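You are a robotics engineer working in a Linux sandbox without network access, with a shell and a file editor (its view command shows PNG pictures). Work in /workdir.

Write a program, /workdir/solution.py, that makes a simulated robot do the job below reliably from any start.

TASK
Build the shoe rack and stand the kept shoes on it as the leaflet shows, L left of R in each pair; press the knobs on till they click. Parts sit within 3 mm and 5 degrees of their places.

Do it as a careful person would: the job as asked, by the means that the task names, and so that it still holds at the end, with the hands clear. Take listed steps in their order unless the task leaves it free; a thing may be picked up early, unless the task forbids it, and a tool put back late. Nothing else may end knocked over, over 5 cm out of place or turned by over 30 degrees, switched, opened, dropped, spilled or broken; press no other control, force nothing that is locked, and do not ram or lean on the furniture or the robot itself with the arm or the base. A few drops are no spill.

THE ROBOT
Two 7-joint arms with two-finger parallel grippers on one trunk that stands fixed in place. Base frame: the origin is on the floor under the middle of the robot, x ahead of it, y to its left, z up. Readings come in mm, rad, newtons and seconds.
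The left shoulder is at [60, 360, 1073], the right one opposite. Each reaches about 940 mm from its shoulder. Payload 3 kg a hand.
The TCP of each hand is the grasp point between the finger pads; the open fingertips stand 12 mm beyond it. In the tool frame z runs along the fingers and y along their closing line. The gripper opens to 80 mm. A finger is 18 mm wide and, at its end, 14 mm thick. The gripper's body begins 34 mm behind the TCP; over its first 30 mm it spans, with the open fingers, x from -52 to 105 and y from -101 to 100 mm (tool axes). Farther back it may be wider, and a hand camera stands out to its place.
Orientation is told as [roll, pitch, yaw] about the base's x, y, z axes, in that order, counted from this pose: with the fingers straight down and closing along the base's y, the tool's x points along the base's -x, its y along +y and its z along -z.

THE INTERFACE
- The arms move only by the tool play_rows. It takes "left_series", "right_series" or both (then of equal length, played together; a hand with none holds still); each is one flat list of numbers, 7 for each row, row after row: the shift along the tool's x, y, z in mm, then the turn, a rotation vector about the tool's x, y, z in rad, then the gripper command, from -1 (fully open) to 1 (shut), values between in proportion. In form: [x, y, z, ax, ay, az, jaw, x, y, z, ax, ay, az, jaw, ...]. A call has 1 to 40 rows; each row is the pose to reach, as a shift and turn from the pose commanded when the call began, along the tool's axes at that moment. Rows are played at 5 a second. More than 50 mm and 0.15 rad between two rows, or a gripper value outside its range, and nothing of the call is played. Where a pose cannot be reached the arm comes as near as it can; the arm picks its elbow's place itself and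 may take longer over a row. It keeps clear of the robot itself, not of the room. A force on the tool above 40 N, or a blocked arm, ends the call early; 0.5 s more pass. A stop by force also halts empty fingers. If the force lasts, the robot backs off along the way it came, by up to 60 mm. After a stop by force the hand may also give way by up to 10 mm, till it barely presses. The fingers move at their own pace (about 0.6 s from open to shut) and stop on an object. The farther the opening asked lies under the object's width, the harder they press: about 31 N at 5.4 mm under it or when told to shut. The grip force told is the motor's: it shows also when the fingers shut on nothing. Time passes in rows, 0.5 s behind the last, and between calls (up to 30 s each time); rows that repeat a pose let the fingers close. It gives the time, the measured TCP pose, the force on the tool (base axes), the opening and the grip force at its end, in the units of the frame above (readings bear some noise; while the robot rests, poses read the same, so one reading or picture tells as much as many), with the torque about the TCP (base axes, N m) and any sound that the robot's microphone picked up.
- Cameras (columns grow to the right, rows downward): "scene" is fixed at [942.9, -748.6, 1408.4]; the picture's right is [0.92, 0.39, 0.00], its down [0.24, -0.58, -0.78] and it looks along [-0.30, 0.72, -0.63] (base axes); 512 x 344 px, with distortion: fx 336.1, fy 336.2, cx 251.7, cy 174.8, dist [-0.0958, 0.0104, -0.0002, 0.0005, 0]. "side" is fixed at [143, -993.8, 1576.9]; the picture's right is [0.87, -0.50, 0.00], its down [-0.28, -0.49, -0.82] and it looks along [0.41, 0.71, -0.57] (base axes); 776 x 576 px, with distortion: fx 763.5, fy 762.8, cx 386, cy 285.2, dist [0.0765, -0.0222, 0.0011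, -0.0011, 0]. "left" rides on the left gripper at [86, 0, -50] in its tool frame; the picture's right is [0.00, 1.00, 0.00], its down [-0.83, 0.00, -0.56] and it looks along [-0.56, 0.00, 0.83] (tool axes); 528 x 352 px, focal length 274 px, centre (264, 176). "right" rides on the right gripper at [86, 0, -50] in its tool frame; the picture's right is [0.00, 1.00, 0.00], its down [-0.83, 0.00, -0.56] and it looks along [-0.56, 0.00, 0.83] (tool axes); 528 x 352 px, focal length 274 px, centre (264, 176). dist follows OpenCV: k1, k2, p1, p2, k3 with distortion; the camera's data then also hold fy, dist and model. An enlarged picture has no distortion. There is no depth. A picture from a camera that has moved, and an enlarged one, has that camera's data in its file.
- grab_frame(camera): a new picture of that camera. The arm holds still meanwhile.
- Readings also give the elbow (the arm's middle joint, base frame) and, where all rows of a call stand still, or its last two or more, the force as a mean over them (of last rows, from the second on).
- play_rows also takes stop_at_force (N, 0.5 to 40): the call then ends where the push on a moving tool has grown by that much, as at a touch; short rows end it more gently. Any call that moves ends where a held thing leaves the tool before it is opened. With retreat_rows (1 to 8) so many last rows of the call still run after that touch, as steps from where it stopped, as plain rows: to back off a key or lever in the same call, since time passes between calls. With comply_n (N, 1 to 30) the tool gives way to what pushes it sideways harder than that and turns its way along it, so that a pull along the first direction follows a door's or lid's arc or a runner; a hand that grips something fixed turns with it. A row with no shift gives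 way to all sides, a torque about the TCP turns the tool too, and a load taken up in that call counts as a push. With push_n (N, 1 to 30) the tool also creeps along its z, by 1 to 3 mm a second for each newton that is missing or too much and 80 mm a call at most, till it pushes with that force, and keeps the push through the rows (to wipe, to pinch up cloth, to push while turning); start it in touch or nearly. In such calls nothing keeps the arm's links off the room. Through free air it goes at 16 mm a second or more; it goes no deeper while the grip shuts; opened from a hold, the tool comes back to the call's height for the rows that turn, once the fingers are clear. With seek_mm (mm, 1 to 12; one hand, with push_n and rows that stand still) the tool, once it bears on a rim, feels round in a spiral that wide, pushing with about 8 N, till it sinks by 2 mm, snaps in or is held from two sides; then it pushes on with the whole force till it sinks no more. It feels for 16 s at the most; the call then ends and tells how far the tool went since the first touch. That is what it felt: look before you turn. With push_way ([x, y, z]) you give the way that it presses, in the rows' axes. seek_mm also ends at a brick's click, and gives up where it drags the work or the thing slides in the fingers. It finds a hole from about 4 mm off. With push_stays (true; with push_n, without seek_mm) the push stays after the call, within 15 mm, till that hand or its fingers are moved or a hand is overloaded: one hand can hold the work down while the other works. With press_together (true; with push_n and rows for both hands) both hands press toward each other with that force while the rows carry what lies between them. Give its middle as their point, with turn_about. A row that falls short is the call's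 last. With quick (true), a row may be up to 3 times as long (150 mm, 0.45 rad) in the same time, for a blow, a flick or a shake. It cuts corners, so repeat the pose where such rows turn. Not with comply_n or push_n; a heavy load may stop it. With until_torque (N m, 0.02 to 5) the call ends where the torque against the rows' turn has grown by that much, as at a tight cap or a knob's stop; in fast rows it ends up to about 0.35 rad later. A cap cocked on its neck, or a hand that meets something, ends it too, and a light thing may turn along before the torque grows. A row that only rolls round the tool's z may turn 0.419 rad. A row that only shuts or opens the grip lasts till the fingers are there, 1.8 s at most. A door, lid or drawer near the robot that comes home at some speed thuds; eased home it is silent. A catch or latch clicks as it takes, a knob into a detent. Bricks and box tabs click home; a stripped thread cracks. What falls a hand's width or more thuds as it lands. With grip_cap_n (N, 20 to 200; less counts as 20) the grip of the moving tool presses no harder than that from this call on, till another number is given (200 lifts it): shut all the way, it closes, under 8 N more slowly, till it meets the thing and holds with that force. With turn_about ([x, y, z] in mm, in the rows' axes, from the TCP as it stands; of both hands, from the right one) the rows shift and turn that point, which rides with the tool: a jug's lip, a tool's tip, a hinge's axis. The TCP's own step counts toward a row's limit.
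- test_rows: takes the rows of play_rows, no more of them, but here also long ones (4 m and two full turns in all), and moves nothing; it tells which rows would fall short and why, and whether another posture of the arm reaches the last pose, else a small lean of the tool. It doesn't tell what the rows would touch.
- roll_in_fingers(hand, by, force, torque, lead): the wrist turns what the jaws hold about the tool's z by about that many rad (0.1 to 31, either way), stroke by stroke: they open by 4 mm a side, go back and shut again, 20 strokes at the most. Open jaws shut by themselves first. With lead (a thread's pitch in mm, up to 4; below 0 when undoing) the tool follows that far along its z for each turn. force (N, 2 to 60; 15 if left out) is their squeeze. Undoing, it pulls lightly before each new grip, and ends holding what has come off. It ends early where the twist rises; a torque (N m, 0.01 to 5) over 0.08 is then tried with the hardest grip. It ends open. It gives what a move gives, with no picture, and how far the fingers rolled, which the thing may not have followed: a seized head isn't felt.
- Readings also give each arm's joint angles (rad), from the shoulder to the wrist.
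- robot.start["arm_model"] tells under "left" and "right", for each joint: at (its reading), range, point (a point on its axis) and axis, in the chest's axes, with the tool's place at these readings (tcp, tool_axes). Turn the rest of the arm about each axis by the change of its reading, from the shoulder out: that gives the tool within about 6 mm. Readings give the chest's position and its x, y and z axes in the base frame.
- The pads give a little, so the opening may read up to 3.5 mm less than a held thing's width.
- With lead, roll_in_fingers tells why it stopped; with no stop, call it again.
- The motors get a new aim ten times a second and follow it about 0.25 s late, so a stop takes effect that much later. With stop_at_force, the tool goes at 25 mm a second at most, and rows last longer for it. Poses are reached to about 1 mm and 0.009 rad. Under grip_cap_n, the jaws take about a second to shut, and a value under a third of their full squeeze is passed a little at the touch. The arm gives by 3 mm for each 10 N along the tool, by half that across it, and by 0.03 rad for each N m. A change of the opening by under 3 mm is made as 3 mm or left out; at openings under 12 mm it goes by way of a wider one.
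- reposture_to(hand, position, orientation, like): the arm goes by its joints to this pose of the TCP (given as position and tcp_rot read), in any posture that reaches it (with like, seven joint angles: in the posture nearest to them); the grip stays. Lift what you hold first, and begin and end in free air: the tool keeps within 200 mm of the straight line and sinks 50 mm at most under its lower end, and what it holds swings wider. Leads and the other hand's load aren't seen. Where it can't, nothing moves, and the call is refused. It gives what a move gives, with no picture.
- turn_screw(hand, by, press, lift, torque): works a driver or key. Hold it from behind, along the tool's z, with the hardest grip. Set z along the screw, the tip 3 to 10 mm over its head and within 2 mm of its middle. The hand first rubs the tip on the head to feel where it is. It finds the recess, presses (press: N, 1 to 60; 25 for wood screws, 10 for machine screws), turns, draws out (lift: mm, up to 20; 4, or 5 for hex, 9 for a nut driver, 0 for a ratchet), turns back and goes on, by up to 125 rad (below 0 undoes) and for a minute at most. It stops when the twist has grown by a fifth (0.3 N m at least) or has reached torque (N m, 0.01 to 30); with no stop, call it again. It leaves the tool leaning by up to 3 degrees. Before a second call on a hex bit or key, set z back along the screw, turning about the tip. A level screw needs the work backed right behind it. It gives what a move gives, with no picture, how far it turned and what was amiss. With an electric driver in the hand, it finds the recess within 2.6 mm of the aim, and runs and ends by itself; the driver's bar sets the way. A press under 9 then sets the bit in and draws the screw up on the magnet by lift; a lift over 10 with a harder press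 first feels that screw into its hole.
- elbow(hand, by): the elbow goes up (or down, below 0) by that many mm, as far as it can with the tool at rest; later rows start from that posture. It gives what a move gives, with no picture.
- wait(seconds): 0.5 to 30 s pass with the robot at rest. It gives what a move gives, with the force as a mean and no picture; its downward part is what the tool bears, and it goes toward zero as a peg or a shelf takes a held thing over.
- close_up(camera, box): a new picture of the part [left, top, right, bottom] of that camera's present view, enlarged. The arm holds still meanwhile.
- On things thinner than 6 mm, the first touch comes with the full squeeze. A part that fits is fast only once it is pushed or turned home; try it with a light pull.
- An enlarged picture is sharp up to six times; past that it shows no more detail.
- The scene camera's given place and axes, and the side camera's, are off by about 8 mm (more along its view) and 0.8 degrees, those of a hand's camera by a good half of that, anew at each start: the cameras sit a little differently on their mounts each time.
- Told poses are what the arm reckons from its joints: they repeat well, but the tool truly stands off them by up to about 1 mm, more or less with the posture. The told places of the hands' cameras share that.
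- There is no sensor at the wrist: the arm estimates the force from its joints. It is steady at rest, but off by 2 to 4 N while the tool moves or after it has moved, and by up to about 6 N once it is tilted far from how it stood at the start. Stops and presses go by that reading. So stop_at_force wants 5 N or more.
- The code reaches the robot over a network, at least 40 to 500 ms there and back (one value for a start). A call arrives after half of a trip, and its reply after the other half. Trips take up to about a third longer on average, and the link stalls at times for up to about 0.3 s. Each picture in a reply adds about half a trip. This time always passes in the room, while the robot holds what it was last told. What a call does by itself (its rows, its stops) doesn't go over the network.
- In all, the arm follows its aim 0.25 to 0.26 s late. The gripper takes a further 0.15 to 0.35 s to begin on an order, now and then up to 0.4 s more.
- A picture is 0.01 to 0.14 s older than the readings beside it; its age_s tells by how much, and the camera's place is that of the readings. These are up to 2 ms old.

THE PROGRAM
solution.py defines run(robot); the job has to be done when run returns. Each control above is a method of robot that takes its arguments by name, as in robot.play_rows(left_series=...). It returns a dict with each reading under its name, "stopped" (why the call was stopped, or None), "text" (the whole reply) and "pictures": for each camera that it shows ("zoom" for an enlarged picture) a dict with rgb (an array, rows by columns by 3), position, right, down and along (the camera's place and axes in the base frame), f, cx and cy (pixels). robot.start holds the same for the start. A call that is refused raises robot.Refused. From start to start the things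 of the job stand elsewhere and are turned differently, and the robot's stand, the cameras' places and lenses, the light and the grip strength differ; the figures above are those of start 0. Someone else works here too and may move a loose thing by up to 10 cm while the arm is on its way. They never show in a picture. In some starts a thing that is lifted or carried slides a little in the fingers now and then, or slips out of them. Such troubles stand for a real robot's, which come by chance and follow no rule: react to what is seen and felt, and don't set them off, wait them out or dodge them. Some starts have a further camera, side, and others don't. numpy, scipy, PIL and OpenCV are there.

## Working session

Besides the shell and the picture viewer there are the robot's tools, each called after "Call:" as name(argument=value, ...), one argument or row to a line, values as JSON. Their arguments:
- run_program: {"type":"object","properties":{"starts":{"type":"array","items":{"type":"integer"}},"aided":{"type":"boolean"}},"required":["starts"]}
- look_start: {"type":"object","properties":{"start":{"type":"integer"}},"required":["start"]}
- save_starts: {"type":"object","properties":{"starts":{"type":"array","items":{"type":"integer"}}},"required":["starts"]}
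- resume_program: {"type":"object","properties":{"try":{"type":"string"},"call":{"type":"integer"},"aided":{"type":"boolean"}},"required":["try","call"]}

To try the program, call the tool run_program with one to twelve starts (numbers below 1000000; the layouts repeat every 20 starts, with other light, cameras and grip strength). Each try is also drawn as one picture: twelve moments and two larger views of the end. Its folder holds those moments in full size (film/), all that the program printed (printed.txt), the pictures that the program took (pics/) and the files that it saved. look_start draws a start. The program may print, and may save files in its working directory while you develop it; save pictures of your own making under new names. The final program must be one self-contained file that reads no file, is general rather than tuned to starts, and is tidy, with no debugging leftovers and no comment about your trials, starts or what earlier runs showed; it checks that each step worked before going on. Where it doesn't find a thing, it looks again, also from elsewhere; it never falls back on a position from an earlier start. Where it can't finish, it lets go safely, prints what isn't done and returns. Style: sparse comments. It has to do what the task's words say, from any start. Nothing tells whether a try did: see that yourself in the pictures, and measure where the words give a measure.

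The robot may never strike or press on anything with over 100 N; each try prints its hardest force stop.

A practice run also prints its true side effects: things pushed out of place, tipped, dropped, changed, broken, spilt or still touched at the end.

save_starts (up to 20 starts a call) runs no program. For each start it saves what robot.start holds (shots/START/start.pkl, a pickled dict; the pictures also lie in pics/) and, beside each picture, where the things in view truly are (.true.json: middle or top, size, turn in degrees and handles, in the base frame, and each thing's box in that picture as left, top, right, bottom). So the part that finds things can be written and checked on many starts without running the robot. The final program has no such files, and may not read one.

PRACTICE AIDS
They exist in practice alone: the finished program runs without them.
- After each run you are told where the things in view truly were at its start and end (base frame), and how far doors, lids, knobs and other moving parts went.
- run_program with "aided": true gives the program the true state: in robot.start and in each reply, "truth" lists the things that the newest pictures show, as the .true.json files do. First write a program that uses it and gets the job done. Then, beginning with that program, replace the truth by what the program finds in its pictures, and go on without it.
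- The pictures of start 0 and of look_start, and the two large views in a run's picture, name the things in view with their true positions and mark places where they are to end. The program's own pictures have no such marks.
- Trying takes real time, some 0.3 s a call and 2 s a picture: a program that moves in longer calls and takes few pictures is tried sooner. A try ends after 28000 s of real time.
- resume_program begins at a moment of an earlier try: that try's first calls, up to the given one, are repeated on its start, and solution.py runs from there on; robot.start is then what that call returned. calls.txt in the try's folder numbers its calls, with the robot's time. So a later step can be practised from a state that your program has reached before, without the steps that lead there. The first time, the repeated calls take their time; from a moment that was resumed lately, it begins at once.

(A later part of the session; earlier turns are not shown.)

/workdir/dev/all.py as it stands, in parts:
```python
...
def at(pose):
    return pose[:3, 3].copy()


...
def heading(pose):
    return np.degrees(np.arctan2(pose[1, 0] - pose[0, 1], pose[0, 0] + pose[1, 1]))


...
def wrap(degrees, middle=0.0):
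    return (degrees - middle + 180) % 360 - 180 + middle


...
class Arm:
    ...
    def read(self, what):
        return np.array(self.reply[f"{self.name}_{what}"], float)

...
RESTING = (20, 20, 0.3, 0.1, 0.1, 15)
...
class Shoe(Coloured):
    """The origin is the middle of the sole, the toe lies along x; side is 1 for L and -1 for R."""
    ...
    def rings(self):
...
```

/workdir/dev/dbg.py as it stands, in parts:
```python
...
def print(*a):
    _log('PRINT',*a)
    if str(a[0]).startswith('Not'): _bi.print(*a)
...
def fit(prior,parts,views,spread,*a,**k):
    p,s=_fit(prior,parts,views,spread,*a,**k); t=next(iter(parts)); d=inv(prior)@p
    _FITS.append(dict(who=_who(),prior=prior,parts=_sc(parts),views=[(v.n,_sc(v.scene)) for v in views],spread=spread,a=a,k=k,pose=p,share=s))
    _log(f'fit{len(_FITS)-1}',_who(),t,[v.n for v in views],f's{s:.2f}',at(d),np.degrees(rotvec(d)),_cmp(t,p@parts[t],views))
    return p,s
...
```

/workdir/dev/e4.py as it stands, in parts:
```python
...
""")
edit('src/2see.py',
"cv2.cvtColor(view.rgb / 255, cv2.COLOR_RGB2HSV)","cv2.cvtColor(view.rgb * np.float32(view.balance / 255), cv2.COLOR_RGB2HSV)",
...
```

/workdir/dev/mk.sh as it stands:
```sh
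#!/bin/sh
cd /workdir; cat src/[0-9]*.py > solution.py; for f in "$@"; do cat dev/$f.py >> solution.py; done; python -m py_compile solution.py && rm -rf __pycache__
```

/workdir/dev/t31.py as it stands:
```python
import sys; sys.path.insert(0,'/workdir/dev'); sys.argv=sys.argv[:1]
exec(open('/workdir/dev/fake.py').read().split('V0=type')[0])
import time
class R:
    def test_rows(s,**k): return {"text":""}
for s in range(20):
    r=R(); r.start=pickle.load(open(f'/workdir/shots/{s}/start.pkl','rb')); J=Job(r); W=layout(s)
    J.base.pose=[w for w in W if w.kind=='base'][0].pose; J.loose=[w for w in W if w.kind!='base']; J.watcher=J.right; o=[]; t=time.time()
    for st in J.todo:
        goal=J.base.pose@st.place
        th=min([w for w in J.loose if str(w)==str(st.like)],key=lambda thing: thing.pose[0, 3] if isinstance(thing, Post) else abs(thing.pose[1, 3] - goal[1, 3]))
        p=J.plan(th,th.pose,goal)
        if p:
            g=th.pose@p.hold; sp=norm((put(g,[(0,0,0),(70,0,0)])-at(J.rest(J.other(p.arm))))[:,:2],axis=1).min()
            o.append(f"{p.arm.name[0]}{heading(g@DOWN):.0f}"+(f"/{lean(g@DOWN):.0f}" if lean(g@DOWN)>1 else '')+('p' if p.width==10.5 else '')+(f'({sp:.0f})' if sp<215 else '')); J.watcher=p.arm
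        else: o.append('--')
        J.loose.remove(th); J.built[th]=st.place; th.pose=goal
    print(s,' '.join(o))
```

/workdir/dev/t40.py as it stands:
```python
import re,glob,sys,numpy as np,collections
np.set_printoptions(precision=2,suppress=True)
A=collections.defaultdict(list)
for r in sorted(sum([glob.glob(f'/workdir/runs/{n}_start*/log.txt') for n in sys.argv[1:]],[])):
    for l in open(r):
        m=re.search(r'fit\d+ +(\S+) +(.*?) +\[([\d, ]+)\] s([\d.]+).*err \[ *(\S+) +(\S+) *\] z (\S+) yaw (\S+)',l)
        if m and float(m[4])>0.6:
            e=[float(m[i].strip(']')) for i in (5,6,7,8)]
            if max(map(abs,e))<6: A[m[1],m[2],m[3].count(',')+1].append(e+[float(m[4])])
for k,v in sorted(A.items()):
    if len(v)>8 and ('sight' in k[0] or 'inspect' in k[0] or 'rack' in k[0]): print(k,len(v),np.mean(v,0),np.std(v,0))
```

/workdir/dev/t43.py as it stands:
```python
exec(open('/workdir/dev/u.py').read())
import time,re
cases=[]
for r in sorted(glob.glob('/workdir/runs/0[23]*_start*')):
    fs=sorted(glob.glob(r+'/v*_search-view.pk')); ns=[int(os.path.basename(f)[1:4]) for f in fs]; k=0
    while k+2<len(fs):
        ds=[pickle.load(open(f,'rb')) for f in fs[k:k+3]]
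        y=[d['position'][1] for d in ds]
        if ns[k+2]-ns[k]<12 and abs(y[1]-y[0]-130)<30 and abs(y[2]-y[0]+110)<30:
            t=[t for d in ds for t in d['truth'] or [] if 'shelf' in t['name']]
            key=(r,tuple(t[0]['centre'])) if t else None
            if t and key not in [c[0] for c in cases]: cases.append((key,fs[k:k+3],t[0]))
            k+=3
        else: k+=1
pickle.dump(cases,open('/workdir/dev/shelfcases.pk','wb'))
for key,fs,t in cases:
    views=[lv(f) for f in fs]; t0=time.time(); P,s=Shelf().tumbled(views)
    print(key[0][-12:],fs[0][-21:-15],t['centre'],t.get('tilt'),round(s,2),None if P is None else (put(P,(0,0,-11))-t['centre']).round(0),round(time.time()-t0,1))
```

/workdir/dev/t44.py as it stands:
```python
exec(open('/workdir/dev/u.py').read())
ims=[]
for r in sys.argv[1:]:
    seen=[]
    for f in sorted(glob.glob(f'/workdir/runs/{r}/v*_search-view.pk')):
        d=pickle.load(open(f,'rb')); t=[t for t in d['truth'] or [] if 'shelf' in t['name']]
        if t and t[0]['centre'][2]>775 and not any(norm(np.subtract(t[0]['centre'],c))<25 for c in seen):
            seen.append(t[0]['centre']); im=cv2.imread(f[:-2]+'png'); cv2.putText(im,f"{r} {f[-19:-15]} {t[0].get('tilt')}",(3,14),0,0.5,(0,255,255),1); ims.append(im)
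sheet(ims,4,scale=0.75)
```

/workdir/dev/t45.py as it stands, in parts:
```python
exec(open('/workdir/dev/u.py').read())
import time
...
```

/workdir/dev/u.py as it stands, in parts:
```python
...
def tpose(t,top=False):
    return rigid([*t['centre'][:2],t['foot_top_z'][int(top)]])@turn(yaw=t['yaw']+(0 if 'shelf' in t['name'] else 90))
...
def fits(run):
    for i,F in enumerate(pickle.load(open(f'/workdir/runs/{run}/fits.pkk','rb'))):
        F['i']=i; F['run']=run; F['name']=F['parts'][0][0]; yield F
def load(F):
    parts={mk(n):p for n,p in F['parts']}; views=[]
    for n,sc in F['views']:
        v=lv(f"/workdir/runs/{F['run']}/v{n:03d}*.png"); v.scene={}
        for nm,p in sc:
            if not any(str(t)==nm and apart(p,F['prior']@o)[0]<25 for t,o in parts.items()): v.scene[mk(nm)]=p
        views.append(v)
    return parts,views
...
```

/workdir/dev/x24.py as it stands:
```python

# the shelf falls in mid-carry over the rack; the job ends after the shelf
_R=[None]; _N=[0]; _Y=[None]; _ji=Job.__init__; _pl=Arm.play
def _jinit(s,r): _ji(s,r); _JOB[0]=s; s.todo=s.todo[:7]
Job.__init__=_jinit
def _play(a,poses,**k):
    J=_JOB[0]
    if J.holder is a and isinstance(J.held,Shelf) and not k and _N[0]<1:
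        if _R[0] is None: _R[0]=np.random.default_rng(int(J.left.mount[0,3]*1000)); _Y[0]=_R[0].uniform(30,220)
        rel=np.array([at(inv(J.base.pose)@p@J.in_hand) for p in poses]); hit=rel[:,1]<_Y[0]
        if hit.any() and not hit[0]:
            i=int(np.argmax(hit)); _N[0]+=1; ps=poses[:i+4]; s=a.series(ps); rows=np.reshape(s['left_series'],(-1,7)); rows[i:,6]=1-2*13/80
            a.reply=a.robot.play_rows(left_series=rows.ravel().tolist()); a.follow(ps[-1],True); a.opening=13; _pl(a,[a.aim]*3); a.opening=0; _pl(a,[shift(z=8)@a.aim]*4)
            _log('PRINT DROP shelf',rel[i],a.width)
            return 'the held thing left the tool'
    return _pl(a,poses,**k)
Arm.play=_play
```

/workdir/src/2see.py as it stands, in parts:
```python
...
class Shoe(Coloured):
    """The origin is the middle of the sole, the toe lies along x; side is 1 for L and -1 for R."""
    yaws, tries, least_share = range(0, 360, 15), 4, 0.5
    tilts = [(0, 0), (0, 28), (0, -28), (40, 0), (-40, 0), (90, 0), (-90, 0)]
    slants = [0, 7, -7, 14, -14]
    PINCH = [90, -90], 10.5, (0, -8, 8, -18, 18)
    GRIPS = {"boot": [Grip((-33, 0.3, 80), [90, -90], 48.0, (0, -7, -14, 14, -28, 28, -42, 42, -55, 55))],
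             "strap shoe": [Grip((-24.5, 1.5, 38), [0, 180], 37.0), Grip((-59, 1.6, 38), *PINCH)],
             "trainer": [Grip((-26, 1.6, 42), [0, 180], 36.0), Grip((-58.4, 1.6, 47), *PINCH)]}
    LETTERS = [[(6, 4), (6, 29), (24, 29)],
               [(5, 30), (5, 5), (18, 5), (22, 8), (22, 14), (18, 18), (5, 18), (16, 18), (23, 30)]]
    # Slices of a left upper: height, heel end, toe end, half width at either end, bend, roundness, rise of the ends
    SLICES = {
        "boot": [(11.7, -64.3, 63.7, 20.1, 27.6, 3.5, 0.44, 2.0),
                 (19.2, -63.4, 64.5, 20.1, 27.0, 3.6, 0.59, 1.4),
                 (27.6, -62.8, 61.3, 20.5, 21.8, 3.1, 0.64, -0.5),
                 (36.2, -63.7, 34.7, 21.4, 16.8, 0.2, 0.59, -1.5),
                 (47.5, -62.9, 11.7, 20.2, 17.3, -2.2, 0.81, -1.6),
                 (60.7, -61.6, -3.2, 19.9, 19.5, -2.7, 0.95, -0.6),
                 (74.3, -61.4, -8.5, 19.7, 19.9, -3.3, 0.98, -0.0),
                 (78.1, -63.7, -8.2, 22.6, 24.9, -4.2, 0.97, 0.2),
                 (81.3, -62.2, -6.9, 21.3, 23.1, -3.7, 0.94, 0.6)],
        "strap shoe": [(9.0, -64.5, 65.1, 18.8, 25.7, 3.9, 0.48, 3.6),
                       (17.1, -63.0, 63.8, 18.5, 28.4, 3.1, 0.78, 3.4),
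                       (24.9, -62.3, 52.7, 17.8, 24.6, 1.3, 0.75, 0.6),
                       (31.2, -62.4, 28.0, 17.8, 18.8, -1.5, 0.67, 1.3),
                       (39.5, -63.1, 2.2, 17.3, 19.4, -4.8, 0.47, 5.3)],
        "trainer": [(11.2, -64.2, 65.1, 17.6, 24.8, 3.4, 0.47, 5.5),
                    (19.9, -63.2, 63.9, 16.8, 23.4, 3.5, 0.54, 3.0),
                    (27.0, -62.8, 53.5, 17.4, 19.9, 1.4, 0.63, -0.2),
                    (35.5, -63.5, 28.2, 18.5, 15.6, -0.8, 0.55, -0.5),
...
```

Call:
run_program(
  starts=[0,1,2,3,4,5,6,8,9,11,12,13],
  aided=true,
)

```text
start 0: the program ran to its end; ended at 458 s after 215 calls; force stops 0; side effects: none; picture: runs/037_start0/film.png
truly, at the start (base frame, mm): shoe rack base middle [789.0, 9.0, 757.0], turned -92.0 degrees; slatted rack shelf middle [745.0, 428.0, 751.0], turned 59.0 degrees; rack post middle [618.0, 214.0, 823.0], turned -87.0 degrees; rack post middle [692.0, 217.0, 823.0], turned -87.0 degrees; rack post middle [767.0, 221.0, 823.0], turned -87.0 degrees; rack post middle [842.0, 225.0, 823.0], turned -87.0 degrees; toddler boot middle [791.0, -397.0, 784.0], turned -87.0 degrees; toddler boot middle [633.0, -227.0, 784.0], turned -94.0 degrees; toddler strap shoe middle [623.0, -303.0, 767.0], turned 91.0 degrees; toddler strap shoe middle [795.0, -230.0, 767.0], turned -93.0 degrees; toddler trainer middle [629.0, -394.0, 774.0], turned -95.0 degrees; toddler trainer middle [793.0, -313.0, 774.0], turned -89.0 degrees; rack knob middle [601.0, 47.0, 756.0], turned 93.0 degrees; rack knob middle [605.0, -7.0, 756.0], turned 93.0 degrees; rack knob middle [608.0, -60.0, 756.0], turned 93.0 degrees; rack knob middle [611.0, -114.0, 756.0], turned 93.0 degrees
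truly, at the end (base frame, mm): shoe rack base middle [789.0, 9.0, 757.0], turned -92.0 degrees; slatted rack shelf middle [788.0, 10.0, 890.0], turned -2.0 degrees; rack post middle [853.0, -140.0, 835.0], turned 179.0 degrees; rack post middle [861.0, 154.0, 835.0], turned -91.0 degrees; rack post middle [717.0, -136.0, 835.0], turned -92.0 degrees; rack post middle [725.0, 158.0, 835.0], turned -91.0 degrees; toddler boot middle [789.0, 40.0, 801.0], turned -92.0 degrees; toddler boot middle [789.0, -23.0, 801.0], turned -92.0 degrees; toddler strap shoe middle [623.0, -303.0, 767.0], turned 91.0 degrees; toddler strap shoe middle [795.0, -230.0, 767.0], turned -93.0 degrees; toddler trainer middle [629.0, -394.0, 774.0], turned -95.0 degrees; toddler trainer middle [793.0, -313.0, 774.0], turned -89.0 degrees; rack knob middle [601.0, 47.0, 756.0], turned 93.0 degrees; rack knob middle [605.0, -7.0, 756.0], turned 93.0 degrees; rack knob middle [608.0, -60.0, 756.0], turned 93.0 degrees; rack knob middle [611.0, -114.0, 756.0], turned 93.0 degrees

start 1: the program ran to its end; ended at 393 s after 190 calls; force stops 0; side effects: none; picture: runs/037_start1/film.png
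truly, at the start (base frame, mm): shoe rack base middle [656.0, 51.0, 757.0], turned -90.0 degrees; slatted rack shelf middle [629.0, 494.0, 751.0], turned 124.0 degrees; rack post middle [487.0, 262.0, 823.0], turned -89.0 degrees; rack post middle [562.0, 263.0, 823.0], turned -89.0 degrees; rack post middle [637.0, 265.0, 823.0], turned -89.0 degrees; rack post middle [712.0, 266.0, 823.0], turned -89.0 degrees; toddler boot middle [685.0, -346.0, 784.0], turned -86.0 degrees; toddler boot middle [523.0, -179.0, 784.0], turned -93.0 degrees; toddler strap shoe middle [523.0, -263.0, 767.0], turned -87.0 degrees; toddler strap shoe middle [685.0, -179.0, 767.0], turned -92.0 degrees; toddler trainer middle [523.0, -346.0, 774.0], turned -94.0 degrees; toddler trainer middle [685.0, -262.0, 774.0], turned -88.0 degrees; rack knob middle [499.0, 97.0, 756.0], turned 81.0 degrees; rack knob middle [491.0, 43.0, 756.0], turned 81.0 degrees; rack knob middle [483.0, -10.0, 756.0], turned 81.0 degrees; rack knob middle [475.0, -63.0, 756.0], turned 81.0 degrees
truly, at the end (base frame, mm): shoe rack base middle [656.0, 51.0, 757.0], turned -90.0 degrees; slatted rack shelf middle [657.0, 51.0, 890.0], turned 0.0 degrees; rack post middle [725.0, -96.0, 835.0], turned -89.0 degrees; rack post middle [723.0, 199.0, 835.0], turned -180.0 degrees; rack post middle [589.0, -96.0, 835.0], turned -179.0 degrees; rack post middle [587.0, 198.0, 835.0], turned -89.0 degrees; toddler boot middle [655.0, 82.0, 801.0], turned -90.0 degrees; toddler boot middle [656.0, 18.0, 801.0], turned -90.0 degrees; toddler strap shoe middle [523.0, -263.0, 767.0], turned -87.0 degrees; toddler strap shoe middle [685.0, -179.0, 767.0], turned -92.0 degrees; toddler trainer middle [523.0,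 -346.0, 774.0], turned -94.0 degrees; toddler trainer middle [685.0, -262.0, 774.0], turned -88.0 degrees; rack knob middle [499.0, 97.0, 756.0], turned 81.0 degrees; rack knob middle [491.0, 43.0, 756.0], turned 81.0 degrees; rack knob middle [483.0, -10.0, 756.0], turned 81.0 degrees; rack knob middle [475.0, -63.0, 756.0], turned 81.0 degrees

start 2: the program ran to its end; ended at 474 s after 234 calls; force stops 0; side effects: none; picture: runs/037_start2/film.png
truly, at the start (base frame, mm): shoe rack base middle [744.0, 13.0, 757.0], turned -90.0 degrees; slatted rack shelf middle [724.0, 378.0, 751.0], turned -92.0 degrees; rack post middle [604.0, 226.0, 823.0], turned -89.0 degrees; rack post middle [679.0, 227.0, 823.0], turned -89.0 degrees; rack post middle [754.0, 229.0, 823.0], turned -89.0 degrees; rack post middle [829.0, 230.0, 823.0], turned -89.0 degrees; toddler boot middle [791.0, -404.0, 784.0], turned -88.0 degrees; toddler boot middle [636.0, -231.0, 784.0], turned -95.0 degrees; toddler strap shoe middle [633.0, -315.0, 767.0], turned -89.0 degrees; toddler strap shoe middle [791.0, -227.0, 767.0], turned 103.0 degrees; toddler trainer middle [629.0, -398.0, 774.0], turned -96.0 degrees; toddler trainer middle [794.0, -321.0, 774.0], turned -90.0 degrees; rack knob middle [592.0, 85.0, 756.0], turned 91.0 degrees; rack knob middle [593.0, 31.0, 756.0], turned 91.0 degrees; rack knob middle [594.0, -23.0, 756.0], turned 91.0 degrees; rack knob middle [595.0, -77.0, 756.0], turned 91.0 degrees
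truly, at the end (base frame, mm): shoe rack base middle [744.0, 13.0, 757.0], turned -90.0 degrees; slatted rack shelf middle [743.0, 13.0, 890.0], turned 180.0 degrees; rack post middle [811.0, -135.0, 835.0], turned 180.0 degrees; rack post middle [812.0, 160.0, 835.0], turned -90.0 degrees; rack post middle [675.0, -134.0, 835.0], turned -180.0 degrees; rack post middle [676.0, 160.0, 835.0], turned -90.0 degrees; toddler boot middle [743.0, 44.0, 801.0], turned -90.0 degrees; toddler boot middle [744.0, -20.0, 801.0], turned -92.0 degrees; toddler strap shoe middle [633.0, -315.0, 767.0], turned -89.0 degrees; toddler strap shoe middle [791.0, -227.0, 767.0], turned 103.0 degrees; toddler trainer middle [629.0, -398.0, 774.0], turned -96.0 degrees; toddler trainer middle [794.0, -321.0, 774.0], turned -90.0 degrees; rack knob middle [592.0, 85.0, 756.0], turned 91.0 degrees; rack knob middle [593.0, 31.0, 756.0], turned 91.0 degrees; rack knob middle [594.0, -23.0, 756.0], turned 91.0 degrees; rack knob middle [595.0, -77.0, 756.0], turned 91.0 degrees

start 3: the program ran to its end; ended at 478 s after 193 calls; force stops 0; side effects: none; picture: runs/037_start3/film.png
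truly, at the start (base frame, mm): shoe rack base middle [653.0, -47.0, 757.0], turned -92.0 degrees; slatted rack shelf middle [693.0, 367.0, 751.0], turned -95.0 degrees; rack post middle [498.0, 185.0, 823.0], turned -93.0 degrees; rack post middle [573.0, 182.0, 823.0], turned -93.0 degrees; rack post middle [648.0, 178.0, 823.0], turned -93.0 degrees; rack post middle [723.0, 175.0, 823.0], turned -93.0 degrees; toddler boot middle [691.0, -458.0, 784.0], turned -88.0 degrees; toddler boot middle [535.0, -285.0, 784.0], turned -95.0 degrees; toddler strap shoe middle [532.0, -369.0, 767.0], turned -89.0 degrees; toddler strap shoe middle [697.0, -291.0, 767.0], turned -94.0 degrees; toddler trainer middle [529.0, -452.0, 774.0], turned -96.0 degrees; toddler trainer middle [694.0, -374.0, 774.0], turned -90.0 degrees; rack knob middle [468.0, 7.0, 756.0], turned 98.0 degrees; rack knob middle [476.0, -46.0, 756.0], turned 98.0 degrees; rack knob middle [483.0, -100.0, 756.0], turned 98.0 degrees; rack knob middle [490.0, -153.0, 756.0], turned 98.0 degrees
truly, at the end (base frame, mm): shoe rack base middle [653.0, -47.0, 757.0], turned -92.0 degrees; slatted rack shelf middle [653.0, -47.0, 890.0], turned 178.0 degrees; rack post middle [714.0, -197.0, 835.0], turned -93.0 degrees; rack post middle [727.0, 97.0, 835.0], turned 178.0 degrees; rack post middle [578.0, -191.0, 835.0], turned 178.0 degrees; rack post middle [591.0, 102.0, 835.0], turned -92.0 degrees; toddler boot middle [654.0, -16.0, 801.0], turned -92.0 degrees; toddler boot middle [651.0, -79.0, 801.0], turned -93.0 degrees; toddler strap shoe middle [532.0, -369.0, 767.0], turned -89.0 degrees; toddler strap shoe middle [697.0, -291.0, 767.0], turned -94.0 degrees; toddler trainer middle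 [529.0, -452.0, 774.0], turned -96.0 degrees; toddler trainer middle [694.0, -374.0, 774.0], turned -90.0 degrees; rack knob middle [468.0, 7.0, 756.0], turned 98.0 degrees; rack knob middle [476.0, -46.0, 756.0], turned 98.0 degrees; rack knob middle [483.0, -100.0, 756.0], turned 98.0 degrees; rack knob middle [490.0, -153.0, 756.0], turned 98.0 degrees

start 4: the program ran to its end; ended at 443 s after 215 calls; force stops 0; side effects: none; picture: runs/037_start4/film.png
truly, at the start (base frame, mm): shoe rack base middle [699.0, 69.0, 757.0], turned -90.0 degrees; slatted rack shelf middle [710.0, 480.0, 751.0], turned 105.0 degrees; rack post middle [544.0, 280.0, 823.0], turned -88.0 degrees; rack post middle [619.0, 283.0, 823.0], turned -88.0 degrees; rack post middle [694.0, 286.0, 823.0], turned -88.0 degrees; rack post middle [769.0, 288.0, 823.0], turned -88.0 degrees; toddler boot middle [745.0, -343.0, 784.0], turned -86.0 degrees; toddler boot middle [584.0, -176.0, 784.0], turned -93.0 degrees; toddler strap shoe middle [583.0, -260.0, 767.0], turned -87.0 degrees; toddler strap shoe middle [746.0, -177.0, 767.0], turned -92.0 degrees; toddler trainer middle [583.0, -343.0, 774.0], turned -94.0 degrees; toddler trainer middle [745.0, -260.0, 774.0], turned -88.0 degrees; rack knob middle [548.0, 122.0, 756.0], turned 90.0 degrees; rack knob middle [547.0, 68.0, 756.0], turned 90.0 degrees; rack knob middle [547.0, 14.0, 756.0], turned 90.0 degrees; rack knob middle [547.0, -40.0, 756.0], turned 90.0 degrees
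truly, at the end (base frame, mm): shoe rack base middle [699.0, 69.0, 757.0], turned -90.0 degrees; slatted rack shelf middle [699.0, 69.0, 890.0], turned 0.0 degrees; rack post middle [768.0, -78.0, 835.0], turned -90.0 degrees; rack post middle [767.0, 216.0, 835.0], turned -180.0 degrees; rack post middle [631.0, -78.0, 835.0], turned -180.0 degrees; rack post middle [631.0, 216.0, 835.0], turned -89.0 degrees; toddler boot middle [698.0, 100.0, 801.0], turned -90.0 degrees; toddler boot middle [699.0, 35.0, 801.0], turned -92.0 degrees; toddler strap shoe middle [584.0, -260.0, 767.0], turned -87.0 degrees; toddler strap shoe middle [746.0, -177.0, 767.0], turned -92.0 degrees; toddler trainer middle [583.0, -343.0, 774.0], turned -94.0 degrees; toddler trainer middle [746.0, -260.0, 774.0], turned -88.0 degrees; rack knob middle [548.0, 122.0, 756.0], turned 90.0 degrees; rack knob middle [547.0, 68.0, 756.0], turned 90.0 degrees; rack knob middle [547.0, 14.0, 756.0], turned 90.0 degrees; rack knob middle [547.0, -40.0, 756.0], turned 90.0 degrees

start 5: the program ran to its end; ended at 509 s after 207 calls; force stops 0; side effects: none; picture: runs/037_start5/film.png
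truly, at the start (base frame, mm): shoe rack base middle [685.0, 49.0, 757.0], turned -89.0 degrees; slatted rack shelf middle [676.0, 472.0, 751.0], turned -114.0 degrees; rack post middle [490.0, 287.0, 823.0], turned -90.0 degrees; rack post middle [565.0, 287.0, 823.0], turned -90.0 degrees; rack post middle [640.0, 287.0, 823.0], turned -90.0 degrees; rack post middle [715.0, 287.0, 823.0], turned -90.0 degrees; toddler boot middle [669.0, -345.0, 784.0], turned -85.0 degrees; toddler boot middle [504.0, -181.0, 784.0], turned -92.0 degrees; toddler strap shoe middle [506.0, -265.0, 767.0], turned -86.0 degrees; toddler strap shoe middle [666.0, -179.0, 767.0], turned -91.0 degrees; toddler trainer middle [507.0, -348.0, 774.0], turned -93.0 degrees; toddler trainer middle [668.0, -262.0, 774.0], turned -87.0 degrees; rack knob middle [502.0, 147.0, 756.0], turned 88.0 degrees; rack knob middle [500.0, 93.0, 756.0], turned 88.0 degrees; rack knob middle [498.0, 39.0, 756.0], turned 88.0 degrees; rack knob middle [495.0, -15.0, 756.0], turned 88.0 degrees
truly, at the end (base frame, mm): shoe rack base middle [685.0, 49.0, 757.0], turned -89.0 degrees; slatted rack shelf middle [686.0, 49.0, 890.0], turned -179.0 degrees; rack post middle [756.0, -97.0, 835.0], turned -89.0 degrees; rack post middle [752.0, 197.0, 835.0], turned -179.0 degrees; rack post middle [620.0, -99.0, 835.0], turned -179.0 degrees; rack post middle [616.0, 196.0, 835.0], turned -89.0 degrees; toddler boot middle [684.0, 81.0, 801.0], turned -89.0 degrees; toddler boot middle [685.0, 16.0, 801.0], turned -90.0 degrees; toddler strap shoe middle [506.0, -265.0, 767.0], turned -86.0 degrees; toddler strap shoe middle [666.0, -179.0, 767.0], turned -91.0 degrees; toddler trainer middle [507.0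, -348.0, 774.0], turned -93.0 degrees; toddler trainer middle [668.0, -262.0, 774.0], turned -87.0 degrees; rack knob middle [502.0, 147.0, 756.0], turned 88.0 degrees; rack knob middle [500.0, 93.0, 756.0], turned 88.0 degrees; rack knob middle [498.0, 39.0, 756.0], turned 88.0 degrees; rack knob middle [495.0, -15.0, 756.0], turned 88.0 degrees

start 6: the program ran to its end; ended at 436 s after 195 calls; force stops 0; side effects: none; picture: runs/037_start6/film.png
truly, at the start (base frame, mm): shoe rack base middle [586.0, 100.0, 757.0], turned -91.0 degrees; slatted rack shelf middle [521.0, 493.0, 751.0], turned -100.0 degrees; rack post middle [417.0, 333.0, 823.0], turned -94.0 degrees; rack post middle [492.0, 329.0, 823.0], turned -94.0 degrees; rack post middle [567.0, 324.0, 823.0], turned -94.0 degrees; rack post middle [642.0, 320.0, 823.0], turned -94.0 degrees; toddler boot middle [587.0, -299.0, 784.0], turned -88.0 degrees; toddler boot middle [430.0, -127.0, 784.0], turned -95.0 degrees; toddler strap shoe middle [427.0, -211.0, 767.0], turned -89.0 degrees; toddler strap shoe middle [592.0, -132.0, 767.0], turned -94.0 degrees; toddler trainer middle [425.0, -294.0, 774.0], turned -96.0 degrees; toddler trainer middle [589.0, -215.0, 774.0], turned -90.0 degrees; rack knob middle [430.0, 200.0, 756.0], turned 81.0 degrees; rack knob middle [422.0, 146.0, 756.0], turned 81.0 degrees; rack knob middle [414.0, 93.0, 756.0], turned 81.0 degrees; rack knob middle [405.0, 40.0, 756.0], turned 81.0 degrees
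truly, at the end (base frame, mm): shoe rack base middle [586.0, 100.0, 757.0], turned -91.0 degrees; slatted rack shelf middle [586.0, 99.0, 890.0], turned 179.0 degrees; rack post middle [651.0, -48.0, 835.0], turned 179.0 degrees; rack post middle [656.0, 246.0, 835.0], turned 179.0 degrees; rack post middle [515.0, -46.0, 835.0], turned 179.0 degrees; rack post middle [520.0, 248.0, 835.0], turned -91.0 degrees; toddler boot middle [586.0, 132.0, 801.0], turned -90.0 degrees; toddler boot middle [586.0, 68.0, 801.0], turned -92.0 degrees; toddler strap shoe middle [427.0, -211.0, 767.0], turned -89.0 degrees; toddler strap shoe middle [592.0, -132.0, 767.0], turned -94.0 degrees; toddler trainer middle [425.0, -294.0, 774.0], turned -96.0 degrees; toddler trainer middle [589.0, -215.0, 774.0], turned -90.0 degrees; rack knob middle [430.0, 200.0, 756.0], turned 81.0 degrees; rack knob middle [422.0, 146.0, 756.0], turned 81.0 degrees; rack knob middle [414.0, 93.0, 756.0], turned 81.0 degrees; rack knob middle [405.0, 40.0, 756.0], turned 81.0 degrees

start 8: the program ran to its end; ended at 440 s after 193 calls; force stops 0; side effects: none; picture: runs/037_start8/film.png
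truly, at the start (base frame, mm): shoe rack base middle [712.0, 105.0, 757.0], turned -84.0 degrees; slatted rack shelf middle [677.0, 522.0, 751.0], turned 105.0 degrees; rack post middle [532.0, 326.0, 823.0], turned -89.0 degrees; rack post middle [607.0, 327.0, 823.0], turned -89.0 degrees; rack post middle [682.0, 328.0, 823.0], turned -89.0 degrees; rack post middle [757.0, 329.0, 823.0], turned -89.0 degrees; toddler boot middle [739.0, -303.0, 784.0], turned -86.0 degrees; toddler boot middle [577.0, -136.0, 784.0], turned -93.0 degrees; toddler strap shoe middle [577.0, -220.0, 767.0], turned -87.0 degrees; toddler strap shoe middle [739.0, -136.0, 767.0], turned -92.0 degrees; toddler trainer middle [577.0, -303.0, 774.0], turned -94.0 degrees; toddler trainer middle [739.0, -219.0, 774.0], turned -88.0 degrees; rack knob middle [529.0, 146.0, 756.0], turned 87.0 degrees; rack knob middle [526.0, 92.0, 756.0], turned 87.0 degrees; rack knob middle [524.0, 38.0, 756.0], turned 87.0 degrees; rack knob middle [521.0, -16.0, 756.0], turned 87.0 degrees
truly, at the end (base frame, mm): shoe rack base middle [712.0, 105.0, 757.0], turned -84.0 degrees; slatted rack shelf middle [712.0, 104.0, 890.0], turned 6.0 degrees; rack post middle [796.0, -33.0, 835.0], turned -84.0 degrees; rack post middle [763.0, 259.0, 835.0], turned -174.0 degrees; rack post middle [661.0, -49.0, 835.0], turned -174.0 degrees; rack post middle [628.0, 244.0, 835.0], turned -84.0 degrees; toddler boot middle [709.0, 136.0, 801.0], turned -83.0 degrees; toddler boot middle [716.0, 72.0, 801.0], turned -84.0 degrees; toddler strap shoe middle [577.0, -220.0, 767.0], turned -87.0 degrees; toddler strap shoe middle [739.0, -136.0, 767.0], turned -92.0 degrees; toddler trainer middle [577.0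, -303.0, 774.0], turned -94.0 degrees; toddler trainer middle [739.0, -219.0, 774.0], turned -88.0 degrees; rack knob middle [529.0, 146.0, 756.0], turned 87.0 degrees; rack knob middle [526.0, 92.0, 756.0], turned 87.0 degrees; rack knob middle [524.0, 38.0, 756.0], turned 87.0 degrees; rack knob middle [521.0, -16.0, 756.0], turned 87.0 degrees

start 9: the program ran to its end; ended at 406 s after 195 calls; force stops 0; side effects: none; picture: runs/037_start9/film.png
truly, at the start (base frame, mm): shoe rack base middle [705.0, 58.0, 757.0], turned -96.0 degrees; slatted rack shelf middle [610.0, 502.0, 751.0], turned 29.0 degrees; rack post middle [552.0, 276.0, 823.0], turned -90.0 degrees; rack post middle [627.0, 276.0, 823.0], turned -90.0 degrees; rack post middle [702.0, 276.0, 823.0], turned -90.0 degrees; rack post middle [777.0, 275.0, 823.0], turned -90.0 degrees; toddler boot middle [738.0, -353.0, 784.0], turned -88.0 degrees; toddler boot middle [582.0, -181.0, 784.0], turned -95.0 degrees; toddler strap shoe middle [579.0, -264.0, 767.0], turned -89.0 degrees; toddler strap shoe middle [744.0, -186.0, 767.0], turned -94.0 degrees; toddler trainer middle [576.0, -347.0, 774.0], turned -96.0 degrees; toddler trainer middle [741.0, -269.0, 774.0], turned -90.0 degrees; rack knob middle [517.0, 110.0, 756.0], turned 87.0 degrees; rack knob middle [515.0, 56.0, 756.0], turned 87.0 degrees; rack knob middle [512.0, 2.0, 756.0], turned 87.0 degrees; rack knob middle [509.0, -52.0, 756.0], turned 87.0 degrees
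truly, at the end (base frame, mm): shoe rack base middle [705.0, 58.0, 757.0], turned -96.0 degrees; slatted rack shelf middle [706.0, 58.0, 890.0], turned -6.0 degrees; rack post middle [757.0, -95.0, 835.0], turned -96.0 degrees; rack post middle [789.0, 197.0, 835.0], turned 174.0 degrees; rack post middle [621.0, -81.0, 835.0], turned 173.0 degrees; rack post middle [654.0, 212.0, 835.0], turned -96.0 degrees; toddler boot middle [709.0, 89.0, 801.0], turned -96.0 degrees; toddler boot middle [702.0, 25.0, 801.0], turned -98.0 degrees; toddler strap shoe middle [579.0, -264.0, 767.0], turned -89.0 degrees; toddler strap shoe middle [744.0, -186.0, 767.0], turned -94.0 degrees; toddler trainer middle [576.0, -347.0, 774.0], turned -96.0 degrees; toddler trainer middle [741.0, -269.0, 774.0], turned -90.0 degrees; rack knob middle [517.0, 110.0, 756.0], turned 87.0 degrees; rack knob middle [515.0, 56.0, 756.0], turned 87.0 degrees; rack knob middle [512.0, 2.0, 756.0], turned 87.0 degrees; rack knob middle [509.0, -52.0, 756.0], turned 87.0 degrees

start 11: the program ran to its end; ended at 462 s after 197 calls; force stops 0; side effects: none; picture: runs/037_start11/film.png
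truly, at the start (base frame, mm): shoe rack base middle [623.0, -57.0, 757.0], turned -96.0 degrees; slatted rack shelf middle [578.0, 340.0, 751.0], turned 98.0 degrees; rack post middle [439.0, 183.0, 823.0], turned -88.0 degrees; rack post middle [513.0, 186.0, 823.0], turned -88.0 degrees; rack post middle [588.0, 189.0, 823.0], turned -88.0 degrees; rack post middle [663.0, 192.0, 823.0], turned -88.0 degrees; toddler boot middle [626.0, -457.0, 784.0], turned -86.0 degrees; toddler boot middle [465.0, -289.0, 784.0], turned -93.0 degrees; toddler strap shoe middle [464.0, -373.0, 767.0], turned -87.0 degrees; toddler strap shoe middle [627.0, -290.0, 767.0], turned -92.0 degrees; toddler trainer middle [464.0, -456.0, 774.0], turned -94.0 degrees; toddler trainer middle [626.0, -373.0, 774.0], turned -88.0 degrees; rack knob middle [434.0, 15.0, 756.0], turned 88.0 degrees; rack knob middle [432.0, -39.0, 756.0], turned 88.0 degrees; rack knob middle [430.0, -93.0, 756.0], turned 88.0 degrees; rack knob middle [429.0, -147.0, 756.0], turned 88.0 degrees
truly, at the end (base frame, mm): shoe rack base middle [623.0, -57.0, 757.0], turned -96.0 degrees; slatted rack shelf middle [623.0, -58.0, 890.0], turned -6.0 degrees; rack post middle [676.0, -210.0, 835.0], turned -95.0 degrees; rack post middle [705.0, 83.0, 835.0], turned -96.0 degrees; rack post middle [541.0, -197.0, 835.0], turned 174.0 degrees; rack post middle [569.0, 96.0, 835.0], turned -96.0 degrees; toddler boot middle [626.0, -27.0, 801.0], turned -95.0 degrees; toddler boot middle [619.0, -89.0, 801.0], turned -96.0 degrees; toddler strap shoe middle [465.0, -373.0, 767.0], turned -87.0 degrees; toddler strap shoe middle [627.0, -290.0, 767.0], turned -92.0 degrees; toddler trainer middle [464.0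, -456.0, 774.0], turned -94.0 degrees; toddler trainer middle [626.0, -373.0, 774.0], turned -88.0 degrees; rack knob middle [434.0, 15.0, 756.0], turned 88.0 degrees; rack knob middle [432.0, -39.0, 756.0], turned 88.0 degrees; rack knob middle [430.0, -93.0, 756.0], turned 88.0 degrees; rack knob middle [429.0, -147.0, 756.0], turned 88.0 degrees

start 12: the program ran to its end; ended at 407 s after 198 calls; force stops 0; side effects: none; picture: runs/037_start12/film.png
truly, at the start (base frame, mm): shoe rack base middle [663.0, 105.0, 757.0], turned -85.0 degrees; slatted rack shelf middle [542.0, 540.0, 751.0], turned -165.0 degrees; rack post middle [494.0, 318.0, 823.0], turned -89.0 degrees; rack post middle [569.0, 319.0, 823.0], turned -89.0 degrees; rack post middle [644.0, 320.0, 823.0], turned -89.0 degrees; rack post middle [719.0, 320.0, 823.0], turned -89.0 degrees; toddler boot middle [695.0, -294.0, 784.0], turned -84.0 degrees; toddler boot middle [526.0, -134.0, 784.0], turned -91.0 degrees; toddler strap shoe middle [530.0, -218.0, 767.0], turned -85.0 degrees; toddler strap shoe middle [688.0, -127.0, 767.0], turned -90.0 degrees; toddler trainer middle [533.0, -301.0, 774.0], turned -92.0 degrees; toddler trainer middle [691.0, -210.0, 774.0], turned -86.0 degrees; rack knob middle [494.0, 145.0, 756.0], turned 81.0 degrees; rack knob middle [486.0, 92.0, 756.0], turned 81.0 degrees; rack knob middle [478.0, 38.0, 756.0], turned 81.0 degrees; rack knob middle [470.0, -15.0, 756.0], turned 81.0 degrees
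truly, at the end (base frame, mm): shoe rack base middle [663.0, 105.0, 757.0], turned -85.0 degrees; slatted rack shelf middle [662.0, 105.0, 890.0], turned -175.0 degrees; rack post middle [744.0, -35.0, 835.0], turned -175.0 degrees; rack post middle [718.0, 258.0, 835.0], turned -175.0 degrees; rack post middle [609.0, -47.0, 835.0], turned -175.0 degrees; rack post middle [582.0, 246.0, 835.0], turned -85.0 degrees; toddler boot middle [659.0, 136.0, 801.0], turned -84.0 degrees; toddler boot middle [665.0, 73.0, 801.0], turned -86.0 degrees; toddler strap shoe middle [530.0, -218.0, 767.0], turned -85.0 degrees; toddler strap shoe middle [688.0, -127.0, 767.0], turned -90.0 degrees; toddler trainer middle [533.0, -301.0, 774.0], turned -92.0 degrees; toddler trainer middle [691.0, -210.0, 774.0], turned -86.0 degrees; rack knob middle [494.0, 145.0, 756.0], turned 81.0 degrees; rack knob middle [486.0, 92.0, 756.0], turned 81.0 degrees; rack knob middle [478.0, 38.0, 756.0], turned 81.0 degrees; rack knob middle [470.0, -15.0, 756.0], turned 81.0 degrees

start 13: the program ran to its end; ended at 413 s after 192 calls; force stops 0; side effects: none; picture: runs/037_start13/film.png
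truly, at the start (base frame, mm): shoe rack base middle [703.0, 109.0, 757.0], turned -94.0 degrees; slatted rack shelf middle [699.0, 513.0, 751.0], turned -86.0 degrees; rack post middle [559.0, 325.0, 823.0], turned -92.0 degrees; rack post middle [634.0, 323.0, 823.0], turned -92.0 degrees; rack post middle [709.0, 320.0, 823.0], turned -92.0 degrees; rack post middle [784.0, 318.0, 823.0], turned -92.0 degrees; toddler boot middle [727.0, -303.0, 784.0], turned -85.0 degrees; toddler boot middle [563.0, -139.0, 784.0], turned -92.0 degrees; toddler strap shoe middle [564.0, -223.0, 767.0], turned -86.0 degrees; toddler strap shoe middle [725.0, -136.0, 767.0], turned -91.0 degrees; toddler trainer middle [565.0, -306.0, 774.0], turned -93.0 degrees; toddler trainer middle [726.0, -219.0, 774.0], turned -87.0 degrees; rack knob middle [523.0, 181.0, 756.0], turned 87.0 degrees; rack knob middle [520.0, 127.0, 756.0], turned 87.0 degrees; rack knob middle [518.0, 73.0, 756.0], turned 87.0 degrees; rack knob middle [515.0, 19.0, 756.0], turned 87.0 degrees
truly, at the end (base frame, mm): shoe rack base middle [703.0, 109.0, 757.0], turned -94.0 degrees; slatted rack shelf middle [703.0, 108.0, 890.0], turned 176.0 degrees; rack post middle [760.0, -43.0, 835.0], turned -94.0 degrees; rack post middle [782.0, 251.0, 835.0], turned 176.0 degrees; rack post middle [624.0, -32.0, 835.0], turned 176.0 degrees; rack post middle [647.0, 261.0, 835.0], turned -94.0 degrees; toddler boot middle [705.0, 140.0, 801.0], turned -93.0 degrees; toddler boot middle [700.0, 77.0, 801.0], turned -95.0 degrees; toddler strap shoe middle [564.0, -223.0, 767.0], turned -86.0 degrees; toddler strap shoe middle [725.0, -136.0, 767.0], turned -91.0 degrees; toddler trainer middle [565.0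, -306.0, 774.0], turned -93.0 degrees; toddler trainer middle [726.0, -219.0, 774.0], turned -87.0 degrees; rack knob middle [523.0, 181.0, 756.0], turned 87.0 degrees; rack knob middle [520.0, 127.0, 756.0], turned 87.0 degrees; rack knob middle [518.0, 73.0, 756.0], turned 87.0 degrees; rack knob middle [515.0, 19.0, 756.0], turned 87.0 degrees
```

```bash
cd /workdir; dev/pr 037 | cut -c1-200; python dev/acc.py 037 | tail -2; OMP_NUM_THREADS=1 python dev/t43.py | grep 037; python dev/t44.py $(cd runs; ls -d 037_*)
```

```text
0: 104 post did not go into its socket;
1:
11:
12:
13:
2: 186 OUT;
3:
4: 123 post did not go into its socket;
5: 46 boot L is not where it was;
6:
8:
9:
boot-31.5 [-0.08, -1.15, -0.92] [0.63, 0.63, 0.76] 2.5
boot31.5 [-0.48, -0.35, 0.42] [0.59, 0.47, 0.49] 1.4
s/037_start2 2/v062 [724.0, 377.0, 751.0] 0 0.85 [ 1. -0. -2.] 9.3Traceback (most recent call last):
  File "/workdir/dev/t44.py", line 9, in <module>
    sheet(ims,4,scale=0.75)
    ~~~~~^^^^^^^^^^^^^^^^^^
  File "<string>", line 20, in sheet
ValueError: max() iterable argument is empty
```

View /workdir/v/a.png

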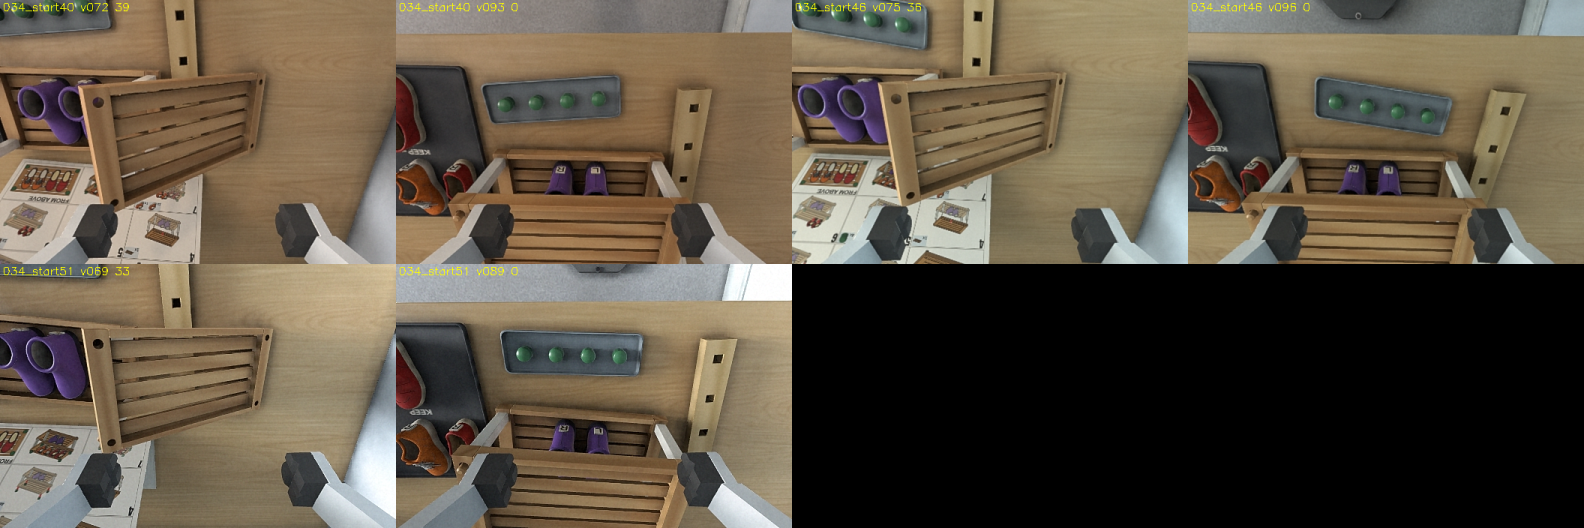

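```bash
cd /workdir && sed -i 's/_N\[/_ND[/g; s/_N=/_ND=/; s/_R\[/_RR[/g; s/_R=/_RR=/; s/_Y\[/_YY[/g; s/_Y=/_YY=/' dev/x24.py && grep -o "^_[A-Za-z]*=\|; _[A-Za-z]*=" dev/dbg.py | tr -d '; \n'; echo; python dev/t40.py 037 | grep -E "boot|spot_rack-m"
cat > dev/t41.py <<'E'
exec(open('/workdir/dev/u.py').read())
S0=copy.deepcopy(Shoe.SLICES['boot']); R0=Shoe.rings.fget
cases=[]
for r in sorted(glob.glob('/workdir/runs/035_start*')+glob.glob('/workdir/runs/037_start*')):
    r=os.path.basename(r); last={}
    for F in fits(r):
        if F['name'].startswith('boot') and F['share']>0.55:
            k=F['views'][0][0]
            if len(F['views'])==2 and F['pose'][2,3]<750:
                if k not in last or last[k]['share']<F['share']: last[k]=F
            elif len(F['views'])==1 and F['pose'][2,3]>755: last.setdefault(F['name'],F)
    for F in last.values(): cases.append((F,*load(F)))
print(len(cases))
for lo,hi,off,yw in eval(sys.argv[1]):
    Shoe.SLICES['boot']=[(s[0]+lo+(hi-lo)*s[0]/80,*s[1:5],s[5]+yw*(s[2]-s[1])/128,*s[6:]) for s in S0]
    Shoe.rings=property(lambda s:R0(s)+[0,off*s.side,0])
    A=collections.defaultdict(list)
    for F,parts,views in cases:
        P,s=fit(F['prior'],parts,views,RESTING)
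        t=min([t for t in views[0].truth if 'boot' in t['name']],key=lambda t:norm(np.subtract(t['centre'][:2],at(P)[:2])))
        T=tpose(t); e=at(P)-at(T)
        A[len(views),F['name']].append([*(e@T[:3,:3])[:2],wrap(heading(P)-heading(T)),s])
    print((lo,hi,off,yw),*[f'{k[0]}{k[1][-1]} {np.mean(v,0)}' for k,v in sorted(A.items())])
E
OMP_NUM_THREADS=1 python dev/t41.py "[(0,0,0,0),(1,0,0,0),(0,0,-0.4,0),(0,0,0,1),(1,0,-0.2,1)]"
```

```text
_N=_TR=_SPY=_JOB=_LOG=_J=_vi=_fit=_FITS=_run=
('attempt-inspect', 'boot L', 1) 74 [ 0.34 -0.25 -0.54 -0.02  0.73] [0.73 0.57 0.52 0.47 0.04]
('attempt-inspect', 'boot R', 1) 61 [ 0.33 -0.31 -0.49  0.34  0.69] [0.77 0.72 0.47 0.43 0.03]
('attempt-sight', 'boot L', 1) 44 [ 0.18  0.15 -0.47  0.43  0.81] [0.58 0.91 0.36 1.23 0.07]
('attempt-sight', 'boot L', 2) 26 [ 0.29  0.92 -0.73  1.73  0.73] [0.57 1.13 0.44 1.69 0.1 ]
('attempt-sight', 'boot R', 1) 58 [ 0.34 -0.17 -0.46 -0.23  0.78] [0.57 1.03 0.38 1.71 0.08]
('attempt-sight', 'boot R', 2) 25 [ 0.3  -0.34 -0.58 -0.88  0.74] [0.55 1.06 0.34 1.9  0.1 ]
('spot_rack-measure_rack', 'base', 1) 196 [-0.07 -0.32 -0.79  0.06  0.96] [0.83 0.75 0.57 0.38 0.05]
100
(0, 0, 0, 0) 1L [ 0.47 -0.07 -0.14  0.79] 1R [ 0.38 -0.12  0.24  0.69] 2L [ 0.29 -0.08 -0.02  0.83] 2R [0.39 0.24 0.53 0.84]
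(1, 0, 0, 0) 1L [ 0.25 -0.14 -0.17  0.79] 1R [ 0.16 -0.08  0.21  0.69] 2L [ 0.14 -0.17 -0.34  0.84] 2R [0.24 0.11 0.23 0.86]
(0, 0, -0.4, 0) 1L [ 0.46  0.32 -0.15  0.79] 1R [ 0.4  -0.52  0.23  0.69] 2L [ 0.3   0.32 -0.03  0.83] 2R [ 0.4  -0.17  0.53  0.83]
(0, 0, 0, 1) 1L [0.5  0.27 0.3  0.79] 1R [ 0.37 -0.48 -0.3   0.68] 2L [0.3  0.28 0.42 0.84] 2R [ 0.39 -0.14  0.11  0.84]
(1, 0, -0.2, 1) 1L [0.32 0.41 0.27 0.8 ] 1R [ 0.16 -0.64 -0.31  0.69] 2L [0.13 0.37 0.11 0.85] 2R [ 0.24 -0.45 -0.19  0.86]
```

```bash
cd /workdir && python - <<'E'
exec(open('dev/u.py').read())
s=open('src/2see.py').read()
a=s.index('        "boot": [(11.7'); b=s.index('        "strap shoe": [(9.0')
rows=[tuple(float(round(x,2 if i==6 else 1))+0.0 for i,x in enumerate((r[0]+1-r[0]/80,*r[1:5],r[5]+(r[2]-r[1])/128,*r[6:]))) for r in Shoe.SLICES['boot']]
s=s[:a]+'        "boot": ['+',\n                 '.join(map(str,rows))+'],\n'+s[b:]
open('src/2see.py','w').write(s); print(rows)
E
dev/mk.sh dbg x24; python dev/t31.py | cut -c1-110 | grep -e "--\|^0\|^2 "; sed -n 1,12p dev/fake.py | cut -c1-200
```

```text
[(12.6, -64.3, 63.7, 20.1, 27.6, 4.5, 0.44, 2.0), (20.0, -63.4, 64.5, 20.1, 27.0, 4.6, 0.59, 1.4), (28.3, -62.8, 61.3, 20.5, 21.8, 4.1, 0.64, -0.5), (36.7, -63.7, 34.7, 21.4, 16.8, 1.0, 0.59, -1.5), (47.9, -62.9, 11.7, 20.2, 17.3, -1.6, 0.81, -1.6), (60.9, -61.6, -3.2, 19.9, 19.5, -2.2, 0.95, -0.6), (74.4, -61.4, -8.5, 19.7, 19.9, -2.9, 0.98, 0.0), (78.1, -63.7, -8.2, 22.6, 24.9, -3.8, 0.97, 0.2), (81.3, -62.2, -6.9, 21.3, 23.1, -3.3, 0.94, 0.6)]
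0 r93/7 r86 r93/20 l3/20 l3/20 l3/20 l-31 r33/20 l-57/20 r33 l-57 r1/25 r87p r-5/7 r1
2 r92 r85 r91/14 l1/7 l1/14 l-89 l-2 r1/7 l-29/7 r1 l1 r1/20 -- r-6 r0
"""offline stand-in: crude renderer + kinematics, only for catching logic errors"""
from u import *
import time
def layout(s):
    th={}
    for c in ['scene','side','left','right']:
        for t in json.load(open(f'/workdir/shots/{s}/pics/000_{c}.true.json'))['things']: th[(t['name'],tuple(t['centre']))]=t
    W=[];n={}
    for t in th.values():
        k=t['name'].split()[-1]; n[k]=n.get(k,0)+1
        if k=='block': continue
        o={'base':Base,'shelf':Shelf,'post':Post,'knob':Knob}.get(k,lambda:Shoe(t['name'][8:],3-2*n[k]))()
```

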